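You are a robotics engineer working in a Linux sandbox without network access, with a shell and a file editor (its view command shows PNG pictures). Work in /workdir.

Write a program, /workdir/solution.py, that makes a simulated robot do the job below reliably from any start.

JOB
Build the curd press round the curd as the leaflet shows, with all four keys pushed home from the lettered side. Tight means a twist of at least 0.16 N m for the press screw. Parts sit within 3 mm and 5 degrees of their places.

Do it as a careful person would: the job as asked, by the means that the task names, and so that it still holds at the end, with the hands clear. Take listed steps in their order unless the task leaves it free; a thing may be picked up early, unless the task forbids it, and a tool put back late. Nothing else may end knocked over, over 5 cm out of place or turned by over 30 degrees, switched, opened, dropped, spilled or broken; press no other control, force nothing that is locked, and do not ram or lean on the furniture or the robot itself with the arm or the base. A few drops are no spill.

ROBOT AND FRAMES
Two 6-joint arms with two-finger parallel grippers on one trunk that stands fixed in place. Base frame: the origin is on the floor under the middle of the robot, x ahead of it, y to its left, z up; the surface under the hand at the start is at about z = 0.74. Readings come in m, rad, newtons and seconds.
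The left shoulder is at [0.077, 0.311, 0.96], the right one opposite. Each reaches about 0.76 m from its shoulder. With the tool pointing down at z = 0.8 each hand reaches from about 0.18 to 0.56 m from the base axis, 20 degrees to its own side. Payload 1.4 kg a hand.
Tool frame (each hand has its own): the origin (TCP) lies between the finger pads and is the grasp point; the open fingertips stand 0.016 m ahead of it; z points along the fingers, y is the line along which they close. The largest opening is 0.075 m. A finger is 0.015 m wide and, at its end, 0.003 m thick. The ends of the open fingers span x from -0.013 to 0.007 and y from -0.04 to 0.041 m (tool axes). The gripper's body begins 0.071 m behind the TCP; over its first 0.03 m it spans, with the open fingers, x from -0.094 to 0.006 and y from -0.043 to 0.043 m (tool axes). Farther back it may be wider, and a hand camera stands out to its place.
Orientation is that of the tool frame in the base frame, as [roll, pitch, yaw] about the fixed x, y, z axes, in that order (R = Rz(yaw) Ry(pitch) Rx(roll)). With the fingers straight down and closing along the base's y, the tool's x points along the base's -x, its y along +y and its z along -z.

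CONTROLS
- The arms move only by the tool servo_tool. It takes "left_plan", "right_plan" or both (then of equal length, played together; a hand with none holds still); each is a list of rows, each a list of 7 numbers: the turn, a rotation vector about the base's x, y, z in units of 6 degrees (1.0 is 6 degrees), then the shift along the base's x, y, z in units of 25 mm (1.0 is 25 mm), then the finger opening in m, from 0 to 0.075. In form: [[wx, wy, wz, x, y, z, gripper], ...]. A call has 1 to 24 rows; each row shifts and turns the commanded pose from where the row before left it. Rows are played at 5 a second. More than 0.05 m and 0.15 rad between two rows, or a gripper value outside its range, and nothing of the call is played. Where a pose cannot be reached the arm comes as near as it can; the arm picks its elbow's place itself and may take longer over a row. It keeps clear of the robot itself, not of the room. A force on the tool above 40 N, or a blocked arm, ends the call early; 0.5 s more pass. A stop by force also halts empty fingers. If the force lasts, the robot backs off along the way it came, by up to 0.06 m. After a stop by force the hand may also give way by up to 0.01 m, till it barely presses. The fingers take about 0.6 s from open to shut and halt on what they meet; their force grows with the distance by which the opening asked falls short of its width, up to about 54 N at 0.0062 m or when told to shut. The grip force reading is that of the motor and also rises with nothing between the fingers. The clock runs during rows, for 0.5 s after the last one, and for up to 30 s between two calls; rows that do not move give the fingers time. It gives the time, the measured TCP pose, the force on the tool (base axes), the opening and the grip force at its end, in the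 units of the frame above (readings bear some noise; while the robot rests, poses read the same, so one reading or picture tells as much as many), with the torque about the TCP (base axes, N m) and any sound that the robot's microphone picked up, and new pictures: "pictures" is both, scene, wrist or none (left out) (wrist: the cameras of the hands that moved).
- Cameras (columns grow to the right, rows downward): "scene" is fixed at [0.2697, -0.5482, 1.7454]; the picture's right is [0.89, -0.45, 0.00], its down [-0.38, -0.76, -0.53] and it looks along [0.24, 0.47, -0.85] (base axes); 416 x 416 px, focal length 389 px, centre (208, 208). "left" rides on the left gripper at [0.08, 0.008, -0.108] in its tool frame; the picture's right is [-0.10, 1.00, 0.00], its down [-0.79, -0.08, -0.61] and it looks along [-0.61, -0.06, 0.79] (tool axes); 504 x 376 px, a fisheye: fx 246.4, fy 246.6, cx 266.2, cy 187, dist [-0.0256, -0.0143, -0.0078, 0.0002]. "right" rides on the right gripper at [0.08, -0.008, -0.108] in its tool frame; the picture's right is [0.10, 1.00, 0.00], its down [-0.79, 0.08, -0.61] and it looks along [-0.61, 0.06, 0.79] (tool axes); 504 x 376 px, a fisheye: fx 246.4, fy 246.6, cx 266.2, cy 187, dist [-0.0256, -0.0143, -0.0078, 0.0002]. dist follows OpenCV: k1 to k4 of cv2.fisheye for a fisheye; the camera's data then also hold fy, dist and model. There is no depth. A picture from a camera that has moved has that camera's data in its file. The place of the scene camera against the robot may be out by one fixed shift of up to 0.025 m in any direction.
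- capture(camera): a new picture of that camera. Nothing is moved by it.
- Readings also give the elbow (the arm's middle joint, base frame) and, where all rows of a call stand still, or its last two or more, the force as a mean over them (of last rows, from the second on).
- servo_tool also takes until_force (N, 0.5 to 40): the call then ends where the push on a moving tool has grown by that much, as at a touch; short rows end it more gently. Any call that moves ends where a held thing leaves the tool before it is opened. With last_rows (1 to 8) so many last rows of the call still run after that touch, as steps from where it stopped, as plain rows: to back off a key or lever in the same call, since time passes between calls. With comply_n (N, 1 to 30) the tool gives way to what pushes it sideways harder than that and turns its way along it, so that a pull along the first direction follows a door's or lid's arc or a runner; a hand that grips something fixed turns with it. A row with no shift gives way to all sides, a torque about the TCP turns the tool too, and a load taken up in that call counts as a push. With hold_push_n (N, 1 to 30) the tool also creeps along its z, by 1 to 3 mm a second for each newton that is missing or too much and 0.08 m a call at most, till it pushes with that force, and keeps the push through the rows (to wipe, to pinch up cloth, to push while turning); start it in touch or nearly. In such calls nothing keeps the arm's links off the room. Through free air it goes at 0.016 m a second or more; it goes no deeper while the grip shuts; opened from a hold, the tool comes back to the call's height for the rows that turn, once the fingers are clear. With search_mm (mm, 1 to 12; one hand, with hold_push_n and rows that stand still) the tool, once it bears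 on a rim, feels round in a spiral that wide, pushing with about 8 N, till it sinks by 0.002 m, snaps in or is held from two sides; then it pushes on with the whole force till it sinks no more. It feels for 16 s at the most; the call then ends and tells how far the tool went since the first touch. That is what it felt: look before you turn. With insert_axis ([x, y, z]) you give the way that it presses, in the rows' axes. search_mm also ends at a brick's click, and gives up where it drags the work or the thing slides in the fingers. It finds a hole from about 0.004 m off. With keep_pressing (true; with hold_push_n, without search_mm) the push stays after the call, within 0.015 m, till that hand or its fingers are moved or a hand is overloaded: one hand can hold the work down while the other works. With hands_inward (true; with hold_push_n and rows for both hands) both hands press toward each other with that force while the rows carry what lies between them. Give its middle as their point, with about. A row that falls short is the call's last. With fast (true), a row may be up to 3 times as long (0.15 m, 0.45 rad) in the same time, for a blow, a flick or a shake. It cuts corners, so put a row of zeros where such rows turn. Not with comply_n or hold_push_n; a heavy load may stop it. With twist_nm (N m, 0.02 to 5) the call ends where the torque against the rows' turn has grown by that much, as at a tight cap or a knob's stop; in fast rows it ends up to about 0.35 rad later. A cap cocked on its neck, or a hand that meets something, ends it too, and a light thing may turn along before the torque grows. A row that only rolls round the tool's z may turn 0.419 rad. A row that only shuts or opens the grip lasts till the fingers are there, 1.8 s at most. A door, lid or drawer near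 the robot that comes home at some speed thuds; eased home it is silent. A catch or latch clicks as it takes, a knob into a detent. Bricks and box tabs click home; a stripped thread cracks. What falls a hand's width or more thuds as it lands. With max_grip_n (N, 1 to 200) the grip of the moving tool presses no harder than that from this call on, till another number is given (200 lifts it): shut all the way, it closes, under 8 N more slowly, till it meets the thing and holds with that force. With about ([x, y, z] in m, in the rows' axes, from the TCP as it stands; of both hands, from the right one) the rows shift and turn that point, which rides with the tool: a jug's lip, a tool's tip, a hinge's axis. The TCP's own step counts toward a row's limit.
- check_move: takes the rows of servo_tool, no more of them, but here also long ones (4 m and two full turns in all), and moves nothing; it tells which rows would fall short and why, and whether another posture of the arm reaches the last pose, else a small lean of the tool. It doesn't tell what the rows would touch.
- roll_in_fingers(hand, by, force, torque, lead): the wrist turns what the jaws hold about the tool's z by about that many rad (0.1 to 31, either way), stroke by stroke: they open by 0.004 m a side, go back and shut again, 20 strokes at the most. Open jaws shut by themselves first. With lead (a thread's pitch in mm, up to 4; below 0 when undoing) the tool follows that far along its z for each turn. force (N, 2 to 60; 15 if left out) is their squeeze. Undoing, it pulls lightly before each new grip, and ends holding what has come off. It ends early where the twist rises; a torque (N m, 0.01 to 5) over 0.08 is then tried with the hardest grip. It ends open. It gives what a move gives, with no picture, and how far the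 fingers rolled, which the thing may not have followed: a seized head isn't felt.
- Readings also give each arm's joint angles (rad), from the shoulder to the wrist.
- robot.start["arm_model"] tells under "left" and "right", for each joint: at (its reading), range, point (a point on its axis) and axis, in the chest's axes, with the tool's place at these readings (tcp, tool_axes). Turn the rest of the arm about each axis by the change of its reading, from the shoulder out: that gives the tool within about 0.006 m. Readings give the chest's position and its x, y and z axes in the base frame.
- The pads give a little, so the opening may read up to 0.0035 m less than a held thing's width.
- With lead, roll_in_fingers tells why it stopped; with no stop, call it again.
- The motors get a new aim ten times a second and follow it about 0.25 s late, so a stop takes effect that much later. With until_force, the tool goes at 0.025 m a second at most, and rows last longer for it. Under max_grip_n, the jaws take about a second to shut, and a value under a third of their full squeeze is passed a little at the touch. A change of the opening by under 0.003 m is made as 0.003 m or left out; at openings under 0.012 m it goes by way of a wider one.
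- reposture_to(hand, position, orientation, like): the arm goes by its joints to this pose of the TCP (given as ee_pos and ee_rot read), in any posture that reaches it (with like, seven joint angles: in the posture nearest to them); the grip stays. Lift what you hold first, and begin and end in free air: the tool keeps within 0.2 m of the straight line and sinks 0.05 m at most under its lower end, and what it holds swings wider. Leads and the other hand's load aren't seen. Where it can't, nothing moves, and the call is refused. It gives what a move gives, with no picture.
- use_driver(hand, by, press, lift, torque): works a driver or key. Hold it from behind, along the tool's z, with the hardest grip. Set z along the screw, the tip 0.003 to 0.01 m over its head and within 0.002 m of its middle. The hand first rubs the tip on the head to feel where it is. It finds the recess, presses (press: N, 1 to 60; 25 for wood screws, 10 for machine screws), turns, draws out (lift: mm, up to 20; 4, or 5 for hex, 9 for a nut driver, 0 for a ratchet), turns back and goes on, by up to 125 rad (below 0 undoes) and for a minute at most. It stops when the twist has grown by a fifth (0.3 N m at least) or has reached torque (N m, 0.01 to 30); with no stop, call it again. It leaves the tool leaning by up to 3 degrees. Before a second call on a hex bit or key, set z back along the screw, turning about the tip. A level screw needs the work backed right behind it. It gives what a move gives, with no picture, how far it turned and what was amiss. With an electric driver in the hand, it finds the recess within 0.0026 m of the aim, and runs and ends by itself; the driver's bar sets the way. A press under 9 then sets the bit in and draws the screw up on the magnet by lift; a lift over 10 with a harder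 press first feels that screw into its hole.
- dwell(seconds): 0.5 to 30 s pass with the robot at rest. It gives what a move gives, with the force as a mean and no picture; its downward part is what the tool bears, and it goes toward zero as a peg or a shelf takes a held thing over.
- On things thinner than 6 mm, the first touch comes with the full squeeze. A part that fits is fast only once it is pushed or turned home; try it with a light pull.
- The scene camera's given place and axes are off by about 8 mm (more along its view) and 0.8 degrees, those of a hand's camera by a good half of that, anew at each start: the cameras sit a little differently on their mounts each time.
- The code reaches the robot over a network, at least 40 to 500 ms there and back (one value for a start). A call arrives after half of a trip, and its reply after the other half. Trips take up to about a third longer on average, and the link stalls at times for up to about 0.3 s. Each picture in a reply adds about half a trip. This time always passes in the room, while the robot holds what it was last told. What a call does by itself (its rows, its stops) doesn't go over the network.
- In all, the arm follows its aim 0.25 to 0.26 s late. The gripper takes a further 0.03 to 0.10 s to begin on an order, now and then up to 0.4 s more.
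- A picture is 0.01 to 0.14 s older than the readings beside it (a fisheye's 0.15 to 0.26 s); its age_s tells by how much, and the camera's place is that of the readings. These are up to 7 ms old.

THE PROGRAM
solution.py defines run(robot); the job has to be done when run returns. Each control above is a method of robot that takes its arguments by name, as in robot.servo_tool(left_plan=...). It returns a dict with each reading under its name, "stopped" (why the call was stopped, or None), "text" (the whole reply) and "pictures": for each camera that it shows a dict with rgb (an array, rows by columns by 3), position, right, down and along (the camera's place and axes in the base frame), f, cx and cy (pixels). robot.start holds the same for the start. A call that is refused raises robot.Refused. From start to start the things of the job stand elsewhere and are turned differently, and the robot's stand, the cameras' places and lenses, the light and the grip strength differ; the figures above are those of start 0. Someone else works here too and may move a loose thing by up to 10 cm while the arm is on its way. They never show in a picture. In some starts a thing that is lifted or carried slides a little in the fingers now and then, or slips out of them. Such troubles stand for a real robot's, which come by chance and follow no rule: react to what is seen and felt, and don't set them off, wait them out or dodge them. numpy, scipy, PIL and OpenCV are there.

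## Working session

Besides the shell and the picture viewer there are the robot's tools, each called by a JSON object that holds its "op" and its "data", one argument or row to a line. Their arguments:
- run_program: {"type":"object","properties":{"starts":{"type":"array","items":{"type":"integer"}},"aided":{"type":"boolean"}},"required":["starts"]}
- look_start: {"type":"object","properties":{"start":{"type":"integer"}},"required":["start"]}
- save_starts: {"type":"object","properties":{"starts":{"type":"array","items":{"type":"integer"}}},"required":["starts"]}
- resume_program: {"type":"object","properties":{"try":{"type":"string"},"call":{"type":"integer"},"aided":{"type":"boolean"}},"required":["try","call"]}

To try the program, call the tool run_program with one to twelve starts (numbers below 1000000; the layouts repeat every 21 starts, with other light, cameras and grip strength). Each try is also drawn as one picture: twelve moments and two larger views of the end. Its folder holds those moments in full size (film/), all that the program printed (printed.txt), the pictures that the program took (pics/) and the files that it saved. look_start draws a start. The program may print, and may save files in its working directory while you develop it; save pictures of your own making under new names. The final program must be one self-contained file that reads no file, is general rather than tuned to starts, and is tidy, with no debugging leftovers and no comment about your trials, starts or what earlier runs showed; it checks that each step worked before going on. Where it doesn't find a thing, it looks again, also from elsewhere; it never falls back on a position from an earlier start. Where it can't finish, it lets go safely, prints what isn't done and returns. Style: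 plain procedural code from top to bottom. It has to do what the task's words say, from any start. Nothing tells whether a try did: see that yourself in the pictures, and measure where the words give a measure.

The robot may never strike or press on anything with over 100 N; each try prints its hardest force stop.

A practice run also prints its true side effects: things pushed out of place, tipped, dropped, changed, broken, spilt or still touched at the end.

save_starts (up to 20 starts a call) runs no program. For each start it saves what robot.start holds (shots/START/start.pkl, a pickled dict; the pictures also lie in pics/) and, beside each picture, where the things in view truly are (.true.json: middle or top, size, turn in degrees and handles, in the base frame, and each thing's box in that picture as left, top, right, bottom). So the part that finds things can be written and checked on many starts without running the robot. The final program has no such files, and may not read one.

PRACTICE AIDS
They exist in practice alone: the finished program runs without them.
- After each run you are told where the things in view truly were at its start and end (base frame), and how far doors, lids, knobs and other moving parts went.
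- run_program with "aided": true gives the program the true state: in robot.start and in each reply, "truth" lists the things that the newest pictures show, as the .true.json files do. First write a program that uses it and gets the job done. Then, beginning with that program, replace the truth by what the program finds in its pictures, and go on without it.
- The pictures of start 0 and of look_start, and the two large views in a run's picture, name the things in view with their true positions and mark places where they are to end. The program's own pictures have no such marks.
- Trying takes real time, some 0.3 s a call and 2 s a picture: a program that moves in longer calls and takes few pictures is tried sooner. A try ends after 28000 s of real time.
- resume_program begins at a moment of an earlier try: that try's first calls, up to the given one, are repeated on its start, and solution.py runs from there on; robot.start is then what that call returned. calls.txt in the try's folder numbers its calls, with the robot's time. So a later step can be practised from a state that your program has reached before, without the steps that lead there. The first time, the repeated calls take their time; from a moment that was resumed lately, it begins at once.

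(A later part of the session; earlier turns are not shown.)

```bash
cd /workdir; ls; ls src dev runs; wc -l src/*.py
```

```text
dev
pics
runs
shots
solution.py
src
start0
tmp
dev:
calib0.pkl
calib0.py
calib1.py
calib2.py
calib3.py
cam.py
close0.py
colours.py
det.py
exp1.py
exp2.py
fingers.py
kin.py
lib0.py
m_base.py
m_parts.py
mounts.pkl
sheet.py
study.py
t.py
truth.py
x1.py
x2.py
x3.py
x4.py

runs:
002_start1
003_start0
004_start0
005_start0
006_start1
006_start10
006_start13
006_start3
006_start5
006_start6
007_start0
007_start1
007_start2
007_start3
008_start0
008_start1
008_start2
008_start3
008_start4
008_start5
008_start6
008_start7
008_start8
008_start9
009_start10
009_start11
009_start12
009_start13
009_start14
009_start15
009_start16
009_start17
009_start18
009_start19

src:
a_geom.py
b_shapes.py
c_parts.py
d_vision.py
e_hand.py
f_state.py
g_find.py
h_room.py
i_grasp.py
  181 src/a_geom.py
  109 src/b_shapes.py
   62 src/c_parts.py
  212 src/d_vision.py
   25 src/e_hand.py
  212 src/f_state.py
  286 src/g_find.py
  118 src/h_room.py
  164 src/i_grasp.py
 1369 total
```

```bash
cd /workdir; cat src/a_geom.py src/b_shapes.py src/c_parts.py
```

```text
"""Builds the curd press of the leaflet round the curd.

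Every part is found by fitting its edges in the pictures of the hand cameras. One Kalman filter holds
the poses of the parts and the errors of the arms, so that each part is put in its place relative to
what it has to fit into. Poses are 4 x 4 matrices, in m and rad.
"""
import itertools
from types import SimpleNamespace

import cv2
import numpy as np
from scipy.optimize import linprog
from scipy.spatial.transform import Rotation

cv2.setNumThreads(1)

MM = 0.001
DEG = np.pi / 180
TABLE = 0.74
TRAY = 0.75
HANDS = ("left", "right")
SIDE = {"left": 1, "right": -1}
BOTH = (-1, 1)
X, Y, Z = np.eye(3)
DOWN = np.diag([-1.0, 1.0, -1.0])

job = SimpleNamespace()


class Trouble(Exception):
    """A step that did not work."""


# ---------------------------------------------------------------- poses (one, or arrays of them)

def round_axis(axis, angle):
    R = np.zeros(np.shape(angle) + (3, 3))
    i, j = (axis + 1) % 3, (axis + 2) % 3
    R[..., axis, axis] = 1
    R[..., i, i] = R[..., j, j] = np.cos(angle)
    R[..., j, i] = np.sin(angle)
    R[..., i, j] = -R[..., j, i]
    return R


def rx(angle):
    return round_axis(0, angle)


def ry(angle):
    return round_axis(1, angle)


def rz(angle):
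    return round_axis(2, angle)


def turn(vector):
    return Rotation.from_rotvec(vector).as_matrix()


def turn_of(R):
    return Rotation.from_matrix(R).as_rotvec()


def frame(p=(0, 0, 0), R=np.eye(3)):
    T = np.zeros(np.broadcast_shapes(np.shape(p)[:-1], np.shape(R)[:-2]) + (4, 4))
    T[..., :3, :3], T[..., :3, 3], T[..., 3, 3] = R, p, 1
    return T


def inv(T):
    R = np.swapaxes(T[..., :3, :3], -1, -2)
    return frame(-(R @ T[..., :3, 3:])[..., 0], R)


def carry(T, points):
    points = np.asarray(points, float)
    return points @ np.swapaxes(T[..., :3, :3], -1, -2) + (T[..., :3, 3] if points.ndim == 1 else T[..., None, :3, 3])


def shifted(T, by):
    return frame(T[..., :3, 3] + by, T[..., :3, :3])


def nudged(T, six):
    """T turned about its own origin by the first three of six and shifted by the rest, in the outer axes."""
    return frame(T[..., :3, 3] + six[..., 3:], turn(six[..., :3]) @ T[..., :3, :3])


def gap(A, B):
    """The nudge that takes A to B."""
    return np.concatenate([turn_of(B[..., :3, :3] @ np.swapaxes(A[..., :3, :3], -1, -2)), B[..., :3, 3] - A[..., :3, 3]], -1)


def between(A, B, count):
    return nudged(A, np.linspace(0, 1, count)[:, None] * gap(A, B))


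def pivot(point, vector):
    """The motion that turns by a rotation vector about a point."""
    return frame(point, turn(vector)) @ frame(-np.asarray(point, float))


def yaw_of(T):
    return np.arctan2(T[1, 0], T[0, 0])


def wrap(angle, period=2 * np.pi):
    return (angle + period / 2) % period - period / 2


def norm(v):
    return np.linalg.norm(v, axis=-1)


def unit(v):
    return v / (norm(v)[..., None] + 1e-12)


def aim(yaw, lean=0.0, roll=0.0):
    """Tool orientation, from degrees: fingers down, leaning by lean toward the direction yaw, then rolled."""
    return rz(yaw * DEG) @ ry(-lean * DEG) @ rz(roll * DEG) @ DOWN


# ---------------------------------------------------------------- the arms' kinematics

JOINT_LOW = np.array([-2.58, -1.53, 0.24, -1.536, 0.035, -2.059])
JOINT_HIGH = np.array([3.01, 2.05, 3.05, 1.536, 3.107, 2.059])
JOINT_STIFFNESS = np.array([80, 80, 80, 10, 10, 10])
JOINT_STICKING = np.array([2, 7, 5, 4, 3, 3.5]) * 1e-3
UPPER_ARM = np.array([0, 0, 0.264])
FOREARM = np.array([0.245, 0, 0.06])
WRIST = 0.074
WRIST_TO_TCP = np.array([0.044, 0, 0.1663])


def chain(side, q):
    """The joints' axes and points on them, and the tool's pose, all from the shoulder."""
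    R = rz(-side * q[..., 0])
    p = 0.02 * R[..., 0]
    axes, points = [-side * R[..., 2]], [0 * p]
    for angle, link in ((q[..., 1], UPPER_ARM), (q[..., 2] - np.pi / 2, FOREARM), (q[..., 3] - np.pi / 2, -WRIST * Z)):
        axes.append(R[..., 1])
        points.append(p)
        R = R @ ry(angle)
        p = p + R @ link
    axes.append(side * R[..., 0])
    R = R @ rx(side * (q[..., 4] - np.pi / 2))
    axes.append(side * R[..., 2])
    R = R @ rz(side * q[..., 5]) @ DOWN
    return np.stack(axes, -2), np.stack(points + [p, p], -2), frame(p + R @ WRIST_TO_TCP, R)


def joints_for(side, T):
    """Joint angles for a tool pose given from the shoulder; NaN where the arm is too short."""
    w = T[..., :3, 3] - T[..., :3, :3] @ WRIST_TO_TCP
    heading = np.arctan2(w[..., 1], w[..., 0])
    M = rz(-heading) @ T[..., :3, :3] @ DOWN
    pitch = np.arctan2(M[..., 0, 2], M[..., 2, 2])
    x, z = np.hypot(w[..., 0], w[..., 1]) - 0.02 + WRIST * np.sin(pitch), w[..., 2] + WRIST * np.cos(pitch)
    a, b = norm(UPPER_ARM), norm(FOREARM)
    cosine = (x * x + z * z - a * a - b * b) / (2 * a * b)
    bend = np.arccos(np.where(np.abs(cosine) < 1, cosine, np.nan))
    lift = np.arctan2(x, z) - np.arctan2(b * np.sin(bend), a + b * cosine)
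    elbow = bend + np.arctan2(FOREARM[2], FOREARM[0])
    return np.stack([-side * heading, lift, elbow, pitch - lift - elbow + np.pi,
                     np.pi / 2 - side * np.arcsin(np.clip(M[..., 1, 2], -1, 1)), side * np.arctan2(M[..., 1, 0], M[..., 1, 1])], -1)


def leeway(q):
    """How far the nearest joint is from its limit, or the arm from being stretched; below 0 out of reach."""
    free = np.minimum(np.minimum(q - JOINT_LOW, JOINT_HIGH - q).min(-1), 0.5 * (q[..., 2] - 0.4))
    return np.nan_to_num(np.minimum(free, 1.25 - np.abs(q[..., 4] - np.pi / 2)), nan=-1.0)


def nominal_mount(side):
    along = unit(np.array([-0.61, -0.061 * side, 0.79]))
    right = np.array([-0.1 * side, 1, 0])
    right = unit(right - along * (right @ along))
    return frame([0.08, 0.008 * side, -0.108], np.column_stack([right, np.cross(along, right), along]))


# ---------------------------------------------------------------- shapes of the parts (sizes in mm)

def block(length, width, bottom, top, x=0.0, y=0.0):
    return np.array([[x - length / 2, y - width / 2, bottom], [x + length / 2, y + width / 2, top]]) * MM


def merged_boxes(full, grid):
    """Few boxes that together cover the filled cells of a grid."""
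    left, boxes = full.copy(), []
    while left.any():
        low = np.argwhere(left)[0]
        high = low + 1
        for axis in range(3):
            while high[axis] < full.shape[axis]:
                high[axis] += 1
                if not full[tuple(map(slice, low, high))].all():
                    high[axis] -= 1
                    break
        left[tuple(map(slice, low, high))] = False
        boxes.append([[grid[a][low[a]] for a in range(3)], [grid[a][high[a]] for a in range(3)]])
    return np.array(boxes)


def shape(blocks, holes=(), rounds=(), lines=(), skip=(), step=2.0):
    """Edge points and solid boxes of a part made of blocks less holes, plus upright cylinders.

    rounds are (x, y, radius, bottom, top); one with bottom == top is only a circle. lines are further
    edges, and no edges are kept inside the blocks of skip.
    """
    points, tangents, weights, boxes = [], [], [], []

    def add_line(a, b, weight):
        n = max(1, round(norm(b - a) / (step * MM)))
        points.extend(a + (b - a) * (np.arange(n)[:, None] + 0.5) / n)
        tangents.extend([(b - a) / n] * n)
        weights.extend([weight] * n)

    if len(blocks):
        grid = [np.unique(np.round([b[:, a] for b in (*blocks, *holes)], 6)) for a in range(3)]
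        middles = np.stack(np.meshgrid(*[(g[1:] + g[:-1]) / 2 for g in grid], indexing="ij"), -1)
        full = inside(middles, blocks) & ~inside(middles, holes)
        boxes = list(merged_boxes(full, grid))
        for axis in range(3):
            order = [axis, (axis + 1) % 3, (axis + 2) % 3]
            cells = np.pad(full.transpose(order), ((0, 0), (1, 1), (1, 1))).astype(int)
            around = cells[:, 1:, 1:] + cells[:, :-1, 1:] + cells[:, 1:, :-1] + cells[:, :-1, :-1]
            for count, weight in ((1, 1.0), (3, 0.3)):
                change = np.diff(np.pad(around == count, ((1, 1), (0, 0), (0, 0))).astype(int), axis=0)
                starts, ends = (np.argwhere(change.transpose(1, 2, 0) == c) for c in (1, -1))
                for (j, k, first), (_, _, last) in zip(starts, ends):
                    a, b = np.zeros((2, 3))
                    a[order] = grid[axis][first], grid[order[1]][j], grid[order[2]][k]
                    b[order] = grid[axis][last], grid[order[1]][j], grid[order[2]][k]
                    add_line(a, b, weight)
    for a, b in lines:
        add_line(np.array(a) * MM, np.array(b) * MM, 1.0)
    tubes = []
    for x, y, radius, bottom, top in rounds:
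        n = max(16, round(2 * np.pi * radius / step))
        ring = np.column_stack([np.cos(np.arange(n) * 2 * np.pi / n), np.sin(np.arange(n) * 2 * np.pi / n), np.zeros(n)])
        for z, weight in {bottom: 0.5, top: 1.0}.items():
            points.extend((ring * radius + [x, y, z]) * MM)
            tangents.extend(np.cross(Z, ring) * radius * MM * 2 * np.pi / n)
            weights.extend([weight] * n)
        if top > bottom:
            tubes.append(np.array([x, y, radius, bottom, top]) * MM)
            boxes += [block(2 * radius * np.cos(a), 2 * radius * np.sin(a), bottom, top, x, y) for a in np.array([15, 45, 75]) * DEG]
    points, boxes = np.array(points), np.array(boxes)
    keep = ~inside(points, skip)
    return SimpleNamespace(points=points[keep], tangents=np.array(tangents)[keep], weights=np.array(weights)[keep],
                           boxes=boxes, tubes=tubes, low=boxes[:, 0].min(0), high=boxes[:, 1].max(0),
                           skin=skin_of(boxes, 2.5 * step * MM))


def corners_of(boxes):
    return np.array([list(itertools.product(*box.T)) for box in boxes])


def middle_of(form):
    return (form.low + form.high) / 2


def laden(form, loads):
    """A shape together with others that stand square on it."""
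    parts = [(form, np.eye(4))] + loads
    return SimpleNamespace(**{
        **vars(form), "points": np.vstack([carry(T, part.points) for part, T in parts]),
        "tangents": np.vstack([part.tangents @ T[:3, :3].T for part, T in parts]), "weights": np.concatenate([part.weights for part, _ in parts]),
        "boxes": np.sort(np.concatenate([carry(T, part.boxes) for part, T in parts]), 1)})


def skin_of(boxes, step):
    """Points spread over the outer faces of boxes."""
    points = []
    for (low, high), axis, end in itertools.product(boxes, range(3), range(2)):
        ticks = [a + (b - a) * (np.arange(n) + 0.5) / n for a, b, n in zip(low, high, np.ceil((high - low) / step).astype(int))]
        ticks[axis] = [high[axis] + 0.05 * MM if end else low[axis] - 0.05 * MM]
        points.extend(itertools.product(*ticks))
    points = np.array(points)
    return points[~inside(points, boxes)]


def inside(points, boxes):
    result = np.zeros(points.shape[:-1], bool)
    for low, high in boxes:
        result |= ((points >= low - 1e-7) & (points <= high + 1e-7)).all(-1)
    return result
def key_shape(shank):
    """A key along y, from the shoulder of its head; the tip is tapered."""
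    taper = [((4 * a, shank - 5, 4 * b), (2.2 * a, shank, 2.2 * b)) for a in BOTH for b in BOTH]
    return shape([block(16, 22, -8, 8, y=-11), block(8, shank - 5, -4, 4, y=(shank - 5) / 2), block(4.4, 5, -2.2, 2.2, y=shank - 2.5)],
                 lines=taper, skip=[block(9, 4.9, -5, 5, y=shank - 5 + 2.45)])


def square(size, z):
    return [((a * size / 2, b * size / 2, z), (-b * size / 2, a * size / 2, z)) for a in BOTH for b in BOTH]


BASE = shape([block(270, 130, -40, 0)],
             [block(26.6, 26.6, -32, 1, x=100 * s) for s in BOTH] + [block(140.6, 14.4, -12, 1, y=37.4 * s) for s in BOTH]
             + [block(89, 62, -3, 1)] + [block(9, 110, -23.2, -14.2, x=100 * s, y=-20) for s in BOTH], step=4)
PLATE = shape([block(88, 57, 0, 11)], [block(3, 70, 8, 12, x=12.1 * (i - 2.5)) for i in range(6)])
PLATE.weights[(np.abs(PLATE.points[:, :2]) < np.array([43, 28]) * MM).all(1)] *= 0.3
CURD = shape([block(84, 54, 0, 40)])
SIDE_BOARD = shape([block(140, 14, 0, 74)], [block(10.8, 10, -1, 75, x=50 * s, y=7) for s in BOTH])
END_BOARD = shape([block(10, 70, 0, 62)])
FOLLOWER = shape([block(88, 59, 0, 10)], rounds=[(0, 0, 16, 10, 31), (0, 0, 9.3, 31, 31)])
PAD = shape([], rounds=[(0, 0, 9, 0, 19)])
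UPRIGHT = shape([block(26, 26, 0, 132.5), block(18, 18, 132.5, 174), block(12, 12, 174, 178)],
                [block(9, 40, z - 4.5, z + 4.5) for z in (13, 159.5)], skip=[block(20, 20, 173.9, 177.9)])
LONG_KEY = key_shape(88)
SHORT_KEY = key_shape(42)
BEAM = shape([block(250, 40, 0, 22)], [block(19, 19, -1, 23, x=100 * s) for s in BOTH], [(0, 0, 7.9, 22, 22)], square(22, 22), step=3)
SCREW = shape([block(55.5, 13, 46, 64)], rounds=[(0, 0, 7, 0, 38), (0, 0, 11.5, 38, 46)])
HOLDER = shape([], rounds=[(0, 0, 14, 0, 20), (0, 0, 7.8, 20, 20)])
TRAYS = {"left": shape([block(276.6, 291.3, -10, 0)], step=5), "right": shape([block(283, 288.6, -10, 0)], step=5)}

FLAT = np.eye(3)
ON_SIDE = rx(90 * DEG)
ALONG_X = rz(-90 * DEG)


def kind(form, colour, *rests):
    """rests: the ways a part may lie, each as its orientation, the heights of its outlines in mm and its period in degrees."""
    return SimpleNamespace(form=form, colour=colour, rests=rests)


KINDS = {
    "left tray": kind(TRAYS["left"], "pale", (rz(-30 * DEG), [5], 60)),
    "right tray": kind(TRAYS["right"], "pale", (rz(-30 * DEG), [5], 60)),
    "base": kind(BASE, "oak", (FLAT, [40], 180)),
    "beam": kind(BEAM, "walnut", (FLAT, [21], 180)),
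    "long key": kind(LONG_KEY, "red", (FLAT, [11], 360)),
    "short key": kind(SHORT_KEY, "blue", (FLAT, [11], 360)),
    "curd": kind(CURD, "white", (FLAT, [39], 180)),
    "plate": kind(PLATE, "walnut", (FLAT, [7.9], 180)),
    "side board": kind(SIDE_BOARD, "oak", (FLAT, [73], 360)),
    "end board": kind(END_BOARD, "walnut", (FLAT, [61], 180)),
    "upright": kind(UPRIGHT, "oak", (ON_SIDE @ rz(90 * DEG), [21], 360)),
    "follower": kind(FOLLOWER, "oak", (FLAT, [9, 30], 180)),
    "holder": kind(HOLDER, "oak", (FLAT, [19], 1)),
    "screw": kind(SCREW, "black", (ON_SIDE, [11], 360), (FLAT, [62], 180)),
    "pad": kind(PAD, "brass", (FLAT, [18], 1), (ON_SIDE, [9], 180))}

# The racks and rests of the trays: what each is made for, where (mm) and how turned.
RACKS = {
    "left": [(name, (x, y, 0), R) for name, y, R in (("side board", 65, ALONG_X), ("end board", -90.5, FLAT)) for x in (56.3, 111.3)],
    "right": [("long key", (-108, y, 8), ALONG_X) for y in (114.6, 64.6)] + [("short key", (-108, y, 8), ALONG_X) for y in (14.6, -35.4)]
    + [("upright", (x, 124.4, 13), ON_SIDE @ rz(90 * DEG)) for x in (0, 52)] + [("holder", (-87.4, -98.8, 0), FLAT)]}
```

```bash
cd /workdir; cat src/d_vision.py src/e_hand.py src/f_state.py
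```

```text
# ---------------------------------------------------------------- pictures

MIX = np.array([[0.35, 0.45, 0.2], [0.9, -0.9, 0], [0.3, 0.3, -0.6]], np.float32)


def bulge(view, angle):
    k, square = view.dist, np.minimum(angle, 1.3) ** 2
    return 1 + square * (k[0] + square * (k[1] + square * (k[2] + square * k[3])))


def pixels(view, points):
    """Where points, given in the camera's frame, lie in the picture."""
    x, y, z = points[..., 0], points[..., 1], points[..., 2]
    r = np.hypot(x, y) + 1e-12
    angle = np.arctan2(r, z)
    scale = angle * bulge(view, angle) / r
    return np.stack([x * scale, y * scale], -1) * view.focal + view.centre


def rays(view, uv):
    """Unit directions, in the camera's frame, of places in the picture."""
    xy = (np.asarray(uv, float) - view.centre) / view.focal
    r = np.hypot(xy[..., 0], xy[..., 1]) + 1e-12
    angle = r
    for _ in range(6):
        angle = r / bulge(view, angle)
    return np.concatenate([xy * (np.sin(angle) / r)[..., None], np.cos(angle)[..., None]], -1)


def sample(image, uv):
    uv = np.asarray(uv, np.float32)
    flat = uv.reshape(-1, 2)
    padded = np.zeros((len(flat) // 256 + 1, 256, 2), np.float32)
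    padded.reshape(-1, 2)[:len(flat)] = flat
    values = cv2.remap(image, padded, None, cv2.INTER_LINEAR)
    return values.reshape(-1, *image.shape[2:])[:len(flat)].reshape(*uv.shape[:-1], *image.shape[2:])


def make_view(picture):
    """A picture with its camera's data and its gradients of brightness and colour."""
    rgb = np.asarray(picture["rgb"], np.float32)
    axes = np.column_stack([picture["right"], picture["down"], picture["along"]])
    view = SimpleNamespace(
        rgb=np.asarray(picture["rgb"], np.uint8), dist=picture.get("dist"),
        focal=np.array([picture["f"], picture.get("fy", picture["f"])]), centre=np.array([picture["cx"], picture["cy"]]) - 0.5,
        pose=frame(picture["position"], Rotation.from_matrix(axes).as_matrix()))
    soft = cv2.GaussianBlur(rgb, (0, 0), 0.7)
    channels = cv2.transform(soft, MIX)
    level = cv2.GaussianBlur(channels[..., 0], (0, 0), 2.0)[..., None] + 40
    du, dv = (cv2.resize(cv2.Scharr(channels, -1, *order, scale=1 / 32) / level, None, fx=2, fy=2, interpolation=cv2.INTER_CUBIC)
              for order in ((1, 0), (0, 1)))
    view.slopes = cv2.merge([cv2.transform(product, np.ones((1, 3))) for product in (du * du, du * dv, dv * dv)])
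    view.clear = np.zeros(rgb.shape[:2], np.uint8)
    view.clear[3:-3, 3:-3] = 1
    v, u = np.indices(rgb.shape[:2])
    view.clear[np.hypot(u - view.centre[0], v - view.centre[1]) > 250] = 0
    return view


def is_clear(view, uv):
    return sample(view.clear, uv) > 0


def edge_strength(view, uv, normals):
    """How sharply the picture changes across the normals at uv, less its change along the edge."""
    uu, mixed, vv = np.moveaxis(sample(view.slopes, 2 * uv + 0.5), -1, 0)
    nu, nv = normals[..., 0].astype(np.float32), normals[..., 1].astype(np.float32)
    across = uu * nu ** 2 + mixed * (2 * nu * nv) + vv * nv ** 2
    return np.sqrt(np.maximum(3 * across - 2 * (uu + vv), 0))


# ---------------------------------------------------------------- fitting a shape to a picture

EDGE_FLOOR = 0.025


def hidden_by(boxes, eye, points, margin):
    """Which points the boxes, grown by margin, hide from the eye; all in one frame."""
    steps = (1 / (points - eye + 1e-12)).astype(np.float32).T
    low, high = (boxes[:, 0] - margin - eye).astype(np.float32), (boxes[:, 1] + margin - eye).astype(np.float32)
    enter, leave = 0.0, 1.0
    for axis in range(3):
        a, b = low[:, axis, None] * steps[axis], high[:, axis, None] * steps[axis]
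        enter, leave = np.maximum(enter, np.minimum(a, b)), np.minimum(leave, np.maximum(a, b))
    return (enter < leave).any(0)


def outline(view, form, T, others=(), margin=1.0 * MM):
    """The edge points of form at T that view can see: points and tangents in form's frame, and weights."""
    eye = carry(inv(T), view.pose[:3, 3])
    points, tangents, weights = [form.points], [form.tangents], [form.weights]
    for x, y, radius, bottom, top in form.tubes:
        bearing = np.arctan2(eye[1] - y, eye[0] - x)
        spread = np.arccos(min(1.0, radius / np.hypot(eye[0] - x, eye[1] - y)))
        n = max(2, round((top - bottom) / (2 * MM)))
        for a in (bearing - spread, bearing + spread):
            points.append([[x + radius * np.cos(a), y + radius * np.sin(a), bottom + (top - bottom) * (i + 0.5) / n] for i in range(n)])
            tangents.append([Z * (top - bottom) / n] * n)
            weights.append(np.ones(n))
    points, tangents, weights = (np.concatenate(a) for a in (points, tangents, weights))
    seen = np.flatnonzero(is_clear(view, pixels(view, carry(inv(view.pose) @ T, points))))
    seen = seen[~hidden_by(form.boxes, eye, points[seen], -0.1 * MM)]
    for other, place in others:
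        into = inv(place) @ T
        bounds = np.array([[other.low, other.high]])
        near = seen[hidden_by(bounds, carry(into, eye), carry(into, points[seen]), margin)]
        if len(near):
            seen = np.setdiff1d(seen, near[hidden_by(other.boxes, carry(into, eye), carry(into, points[near]), margin)])
    return points[seen], tangents[seen], weights[seen]


def drawn(view, T, points, tangents):
    """Pixels, unit normals and lengths in pixels of edge pieces."""
    into = inv(view.pose) @ T
    uv = pixels(view, carry(into, points))
    along = pixels(view, carry(into, points + tangents * 0.1)) - uv
    length = np.hypot(along[:, 0], along[:, 1]) + 1e-9
    return uv, np.column_stack([-along[:, 1], along[:, 0]]) / length[:, None], length * 10


def edge_peaks(view, uv, normals, reach):
    """Offsets and merits of the picture's edges along each normal, within reach pixels."""
    step = 0.5 if reach < 5 else 1.0
    offsets = np.arange(-reach - step, reach + 1.5 * step, step)
    offsets = offsets.astype(np.float32)
    places = np.stack([uv[:, a, None].astype(np.float32) + offsets * normals[:, a, None].astype(np.float32) for a in (0, 1)], -1)
    s = edge_strength(view, places, normals[:, None])
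    before, middle, after = s[:, :-2], s[:, 1:-1], s[:, 2:]
    peak = (middle > before) & (middle >= after) & is_clear(view, places[:, 1:-1])
    fine = np.clip((before - after) / np.minimum(2 * (before - 2 * middle + after), -1e-9), -0.5, 0.5)
    return offsets[1:-1] + fine * step, peak * middle ** 2 / (middle ** 2 + EDGE_FLOOR ** 2) * np.sqrt(0.3 + np.minimum(middle / 0.15, 0.7))


def jacobian(view, T, points, normals):
    """How far each edge point moves along its normal for a nudge of T."""
    arms = points @ T[:3, :3].T
    seen = carry(inv(view.pose), arms + T[:3, 3])
    uv = pixels(view, seen)
    pull = np.column_stack([((pixels(view, seen + 1e-5 * axis) - uv) * normals).sum(1) for axis in view.pose[:3, :3]]) / 1e-5
    return np.column_stack([np.cross(arms, pull), pull])


def firmness(turns, shifts, axes=None):
    """The information matrix of a pose known within turns (degrees) and shifts (mm) along the axes."""
    R = np.kron(np.eye(2), np.eye(3) if axes is None else axes[:3, :3])
    return R @ np.diag(np.r_[np.ones(3) * turns * DEG, np.ones(3) * shifts * MM] ** -2) @ R.T


def match(view, form, T, others=()):
    """The share of the visible outline that lies on edges of the picture, and its length in pixels."""
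    points, tangents, weights = outline(view, form, T, others)
    if len(points) < 4:
        return 0.0, 0.0
    uv, normals, length = drawn(view, T, points, tangents)
    offsets, merit = edge_peaks(view, uv, normals, 2)
    weights = weights * length
    return float((merit * np.exp(-offsets ** 2 / 2)).max(1) @ weights / weights.sum()), float(weights.sum())


def fit(view, form, T, known, others=(), blurs=(4, 2.5, 1.5, 1.0, 0.7), prior=None):
    """Move form from T till its outline lies on the picture's edges; known tells how firm the prior pose is."""
    prior = T if prior is None else prior
    info = known
    for blur in blurs:
        points, tangents, weights = outline(view, form, T, others)
        if len(points) < 6:
            break
        uv, normals, length = drawn(view, T, points, tangents)
        offsets, merit = edge_peaks(view, uv, normals, int(np.ceil(2.5 * blur)))
        J = jacobian(view, T, points, normals)
        weights = weights * np.minimum(length, 4) / 8
        off, move = gap(prior, T), np.zeros(6)
        for _ in range(5):
            rest = offsets - (J @ move).astype(np.float32)[:, None]
            share = merit * np.exp(-np.minimum(rest ** 2 / (2 * blur ** 2), 30))
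            share /= share.sum(1, keepdims=True) + 0.15
            w = weights / max(0.4, 0.5 * blur) ** 2
            info = known + J.T @ (J * (w * share.sum(1))[:, None])
            move = np.linalg.solve(info, J.T @ (w * (share * offsets).sum(1)) - known @ off)
        T = nudged(T, move)
    score, length = match(view, form, T, others)
    off = gap(prior, T)
    return SimpleNamespace(pose=T, score=score, length=length, info=info, strain=float(off @ known @ off))


def slides(view, form, T, reach, others=(), count=3):
    """The few shifts of form across the line of sight, within reach pixels, that best match the picture."""
    points, tangents, weights = outline(view, form, T, others)
    if len(points) < 6:
        return [T]
    some = slice(None, None, max(1, len(points) // 150))
    uv, normals, length = drawn(view, T, points[some], tangents[some])
    steps = np.arange(-reach, reach + 1, 1.5)
    grid = np.stack(np.meshgrid(steps, steps), -1)
    places = uv.astype(np.float32) + grid[:, :, None].astype(np.float32)
    s = edge_strength(view, places, normals)
    merit = np.where(is_clear(view, places), s / (s + 2 * EDGE_FLOOR), 0.2) @ (weights[some] * length)
    merit = merit.astype(np.float32)
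    peaks = np.argwhere(merit >= cv2.dilate(merit, np.ones((3, 3))))
    peaks = sorted(peaks, key=lambda p: -merit[tuple(p)])[:count]
    middle = carry(inv(view.pose) @ T, points.mean(0))
    at = pixels(view, middle)
    return [shifted(T, view.pose[:3, :3] @ (rays(view, at + grid[tuple(p)]) * norm(middle) - middle)) for p in peaks]


def locate(view, form, T, known, others=(), reach=12):
    """fit, begun at several places round T; the best of them."""
    blurs = (3, 2, 1.5) if reach < 20 else (6, 4.5, 3, 2, 1.5)
    fits = [fit(view, form, start, known, others, blurs, T) for start in slides(view, form, T, reach, others)]
    return fit(view, form, max(fits, key=lambda f: f.score - 0.004 * f.strain).pose, known, others, (1.0, 0.7), T)


# ---------------------------------------------------------------- the gripper in its own camera

FINGER_OUTLINES = np.array([
    [[-48, 1.0, -41], [-40.9, 1.7, -26.2], [-6.3, 0.1, 14.2], [7.5, 0.2, 16.3], [7.8, 2.0, 15.5], [8.0, 6.3, -12.7], [8.7, 23.2, -54.2], [8.3, 23.7, -62]],
    [[-46.7, 1.9, -32.4], [-28, 1.0, -10.3], [-9.7, 0.0, 11.8], [7.5, 0.2, 16.3], [7.8, 2.0, 15.5], [8.1, 6.7, -12.9], [8.1, 22.3, -50.1], [5.1, 24.4, -64.8]]])


def finger_outlines(arm):
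    """The two fingers' outlines, as their camera sees them, in mm in the tool's frame."""
    return [(line + [0, arm.width / MM / 2, 0]) * [1, s * arm.side, 1] for line, s in zip(FINGER_OUTLINES, BOTH)]


def mask_gripper(view, arm):
    def trace(line):
        points = np.concatenate([np.linspace(a, b, 5) for a, b in zip(line, line[1:])])
        return np.round(pixels(view, carry(inv(arm.camera.local), points * MM))).astype(np.int32)

    covered = np.zeros_like(view.clear)
    for line in finger_outlines(arm):
        cv2.fillPoly(covered, [trace(np.vstack([line, line[-1] - 15 * Z, line[0] - 15 * Z]))], 1)
    rail = trace(np.array([[6, y, -62] for y in (-200, -50, 0, 50, 200)]))
    cv2.fillPoly(covered, [np.vstack([rail, [[600, 500], [-100, 500]]]).astype(np.int32)], 1)
    view.clear[cv2.dilate(covered, cv2.getStructuringElement(cv2.MORPH_ELLIPSE, (7, 7))) > 0] = 0


# ---------------------------------------------------------------- what is known: a tree of poses and their joint covariance

SKEW = 1.5 * DEG
WOBBLE = 0.35 * DEG


class Node(SimpleNamespace):
    """A pose in the tree; it equals only itself."""
    __eq__, __hash__ = object.__eq__, object.__hash__


def spread(turns, shifts, axes=np.eye(3)):
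    """The covariance of a pose known within turns (degrees) and shifts (mm) along the axes."""
    R = np.kron(np.eye(2), axes[:3, :3])
    return R @ np.diag(np.r_[np.ones(3) * turns * DEG, np.ones(3) * shifts * MM] ** 2) @ R.T


def add_node(parent, local, covariance, **more):
    first = len(job.covariance)
    job.covariance = np.pad(job.covariance, (0, len(covariance)))
    job.covariance[first:, first:] = covariance
    job.nodes.append(Node(parent=parent, local=local, slot=slice(first, len(job.covariance)), errors=None, **more))
    return job.nodes[-1]


def add_arm(name):
    """An arm hangs on a shoulder and carries a camera; each of its joints reads off by a fixed and a changing angle."""
    side = SIDE[name]
    shoulder = add_node(None, frame([0.06, 0.3 * side, 0.96], rx(0.3 * DEG * side) @ ry(-0.7 * DEG)), spread(0.5, 3))
    arm = add_node(shoulder, None, np.diag(np.repeat([SKEW, WOBBLE], 6) ** 2), name=name, side=side, held=None, view=None)
    arm.errors = np.zeros(12)
    arm.camera = add_node(arm, nominal_mount(side), spread(0.5, 4.5))
    return arm


def attach(thing, parent, local, covariance):
    """Forget all that was known of where a thing is, and put it anew on a parent (None: the room)."""
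    job.covariance[thing.slot] = job.covariance[:, thing.slot] = 0
    job.covariance[thing.slot, thing.slot] = covariance
    thing.parent, thing.local = parent, local


def loosen(thing, covariance):
    job.covariance[thing.slot, thing.slot] += covariance


def true_joints(arm, q):
    return q + arm.errors[:6] + arm.errors[6:]


def pose_of(node):
    if node is None:
        return np.eye(4)
    return pose_of(node.parent) @ (node.local if node.errors is None else chain(node.side, true_joints(node, node.q))[2])


def lever(offset):
    """What a nudge of a rigid body amounts to at a point that lies off its origin."""
    M = np.eye(6)
    M[3:, :3] = np.cross(np.eye(3), offset).T
    return M


def joint_jacobian(side, q):
    axes, points, T = chain(side, q)
    return np.swapaxes(np.concatenate([axes, np.cross(axes, T[..., None, :3, 3] - points)], -1), -1, -2)


def sensitivity(node, point):
    """How each unknown nudges a node, taken at a point that rides with it."""
    J = np.zeros((6, len(job.covariance)))
    while node is not None:
        own = lever(point - pose_of(node)[:3, 3]) @ np.kron(np.eye(2), pose_of(node.parent)[:3, :3])
        J[:, node.slot] = own if node.errors is None else np.tile(own @ joint_jacobian(node.side, true_joints(node, node.q)), 2)
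        node = node.parent
    return J


def relation(node, other, point=None):
    """The sensitivity and the covariance of a node's pose relative to another."""
    point = pose_of(node)[:3, 3] if point is None else point
    H = sensitivity(node, point) - sensitivity(other, point)
    return H, H @ job.covariance @ H.T


def learn(H, before, off, after):
    """Take in that a relation, known within before, has turned out to be off by off, within after."""
    gain = job.covariance @ H.T @ np.linalg.inv(before)
    job.covariance -= gain @ (before - after) @ gain.T
    job.covariance = (job.covariance + job.covariance.T) / 2
    change = gain @ off
    for node in job.nodes:
        if node.errors is not None:
            node.errors = node.errors + change[node.slot]
        elif node.local is not None:
            node.local = nudged(node.local, change[node.slot])


def age_wobble(arm):
    """What was learnt of the changing part of an arm's errors fades as its posture changes."""
    keep = np.exp(-0.5 * (norm(arm.q - arm.q_seen) / 0.8) ** 2 - 0.003 * (norm(arm.q - arm.q_seen) > 0.002))
    rows = np.arange(arm.slot.start + 6, arm.slot.stop)
    arm.errors[6:] *= keep
    job.covariance[rows] *= keep
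    job.covariance[:, rows] *= keep
    job.covariance[rows, rows] += (1 - keep ** 2) * WOBBLE ** 2
    arm.q_seen = arm.q


def take_readings(reply):
    for arm in job.arms:
        read = frame(reply[arm.name + "_ee_pos"], Rotation.from_euler("xyz", reply[arm.name + "_ee_rot"]).as_matrix())
        arm.q = joints_for(arm.side, shifted(read, -np.array([0.06, 0.3 * arm.side, 0.96])))
        if np.isnan(arm.q).any():
            arm.q = np.delete(reply[arm.name + "_joint angles"], 2)
        arm.width = reply[arm.name + "_gripper_width"]
        arm.force = np.array(reply[arm.name + "_contact_force"])
        arm.torque = np.array(reply[arm.name + "_ft_torque"])


# ---------------------------------------------------------------- seeing things

def take_view(arm, picture):
    age_wobble(arm)
    arm.view = make_view(picture)
    other = other_arm(arm)
    arm.view.camera, arm.view.screens = arm.camera, arm_solids(other, other.q, other.width)
    mask_gripper(arm.view, arm)


def edges_only(points, tangents, weights):
    return SimpleNamespace(points=points, tangents=tangents, weights=weights, boxes=np.zeros((0, 2, 3)), tubes=[])


def find_camera(arm, picture):
    """Learn how the camera sits on the gripper from the outline of the fingers."""
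    fingers = shape([block(1, 1, -200, -199)], lines=[pair for line in finger_outlines(arm) for pair in zip(line, line[1:])])
    view, tool = make_view(picture), pose_of(arm)
    view.pose = pose_of(arm.camera)
    H, before = relation(arm, arm.camera)
    before += spread(0.4, [0.3, 0.3, 0.6], tool)
    found = locate(view, fingers, tool, np.linalg.inv(before), reach=24)
    learn(H, before, gap(tool, found.pose), np.linalg.inv(found.info))


def known_things():
    return [thing for thing in job.things if thing.local is not None]


def in_the_way(thing, view):
    """The other things, with their poses, that may hide a part of this one."""
    points = carry(pose_of(thing), thing.form.points[::max(1, len(thing.form.points) // 80)])
    others = [(other.form, pose_of(other)) for other in known_things() if other is not thing] + view.screens
    return [(form, T) for form, T in others
            if hidden_by(np.array([[form.low, form.high]]), carry(inv(T), view.pose[:3, 3]), carry(inv(T), points), 8 * MM).any()]


def expectation(view, thing, point):
    """The relation of a thing to a camera, with what no picture can tell added to its covariance."""
    H, covariance = relation(thing, view.camera, point)
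    sight = point - view.pose[:3, 3]
    covariance += spread(0.15, 0.1 + 0.7 * norm(sight))
    covariance[3:, 3:] += np.outer(sight, sight) * 0.003 ** 2
    return H, covariance


def doubt_in_pixels(view, covariance, T, point):
    """How far a point that rides with a pose may be from where it is expected in a picture."""
    sight = point - view.pose[:3, 3]
    across = (np.eye(3) - np.outer(unit(sight), unit(sight))) @ lever(point - T[:3, 3])[3:]
    return np.sqrt(np.linalg.eigvalsh(across @ covariance @ across.T)[-1]) / norm(sight) * view.focal[0]


def get_bearings(view):
    """Learn roughly where a camera is from all the things at rest that it sees, taken as one."""
    view.pose = pose_of(view.camera)
    seen = []
    for thing in known_things():
        T = pose_of(thing)
        if thing.parent not in job.arms and is_clear(view, pixels(view, carry(inv(view.pose) @ T, thing.form.points[::5]))).any():
            points, tangents, weights = outline(view, thing.form, T, in_the_way(thing, view))
            seen.append((weights @ drawn(view, T, points, tangents)[2], thing, carry(T, points), tangents @ T[:3, :3].T, weights))
    if sum(item[0] for item in seen) < 150:
        return
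    anchor = max(seen, key=lambda item: item[0])[1]
    points, tangents, weights = (np.concatenate([item[i] for item in seen]) for i in (2, 3, 4))
    T, thin = frame(points.mean(0)), len(points) // 700 + 1
    H, before = expectation(view, anchor, T[:3, 3])
    doubt = doubt_in_pixels(view, before, T, T[:3, 3])
    if doubt > 1.5:
        scene = edges_only(points[::thin] - T[:3, 3], tangents[::thin] * thin, weights[::thin])
        found = locate(view, scene, T, np.linalg.inv(before), reach=min(30, 6 + 3 * doubt))
        if found.score > 0.3:
            seen_to = np.linalg.inv(np.linalg.inv(found.info - np.linalg.inv(before) + firmness(30, 300)) + spread(0.3, 0.8))
            after = np.linalg.inv(np.linalg.inv(before) + seen_to)
            learn(H, before, gap(T, found.pose), after)


def sighting(view, thing):
    """Fit a thing in a picture, near where it is believed to be."""
    view.pose, T = pose_of(view.camera), pose_of(thing)
    H, before = expectation(view, thing, T[:3, 3])
    doubt = doubt_in_pixels(view, before, T, carry(T, middle_of(thing.form)))
    others = in_the_way(thing, view)
    if doubt > 2:
        found = locate(view, thing.form, T, np.linalg.inv(before), others, min(30, 3 + 2 * doubt))
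    else:
        found = fit(view, thing.form, T, np.linalg.inv(before), others, (3, 2, 1.5, 1.0, 0.7))
    found.lesson = H, before, gap(T, found.pose), np.linalg.inv(found.info)
    return found
```

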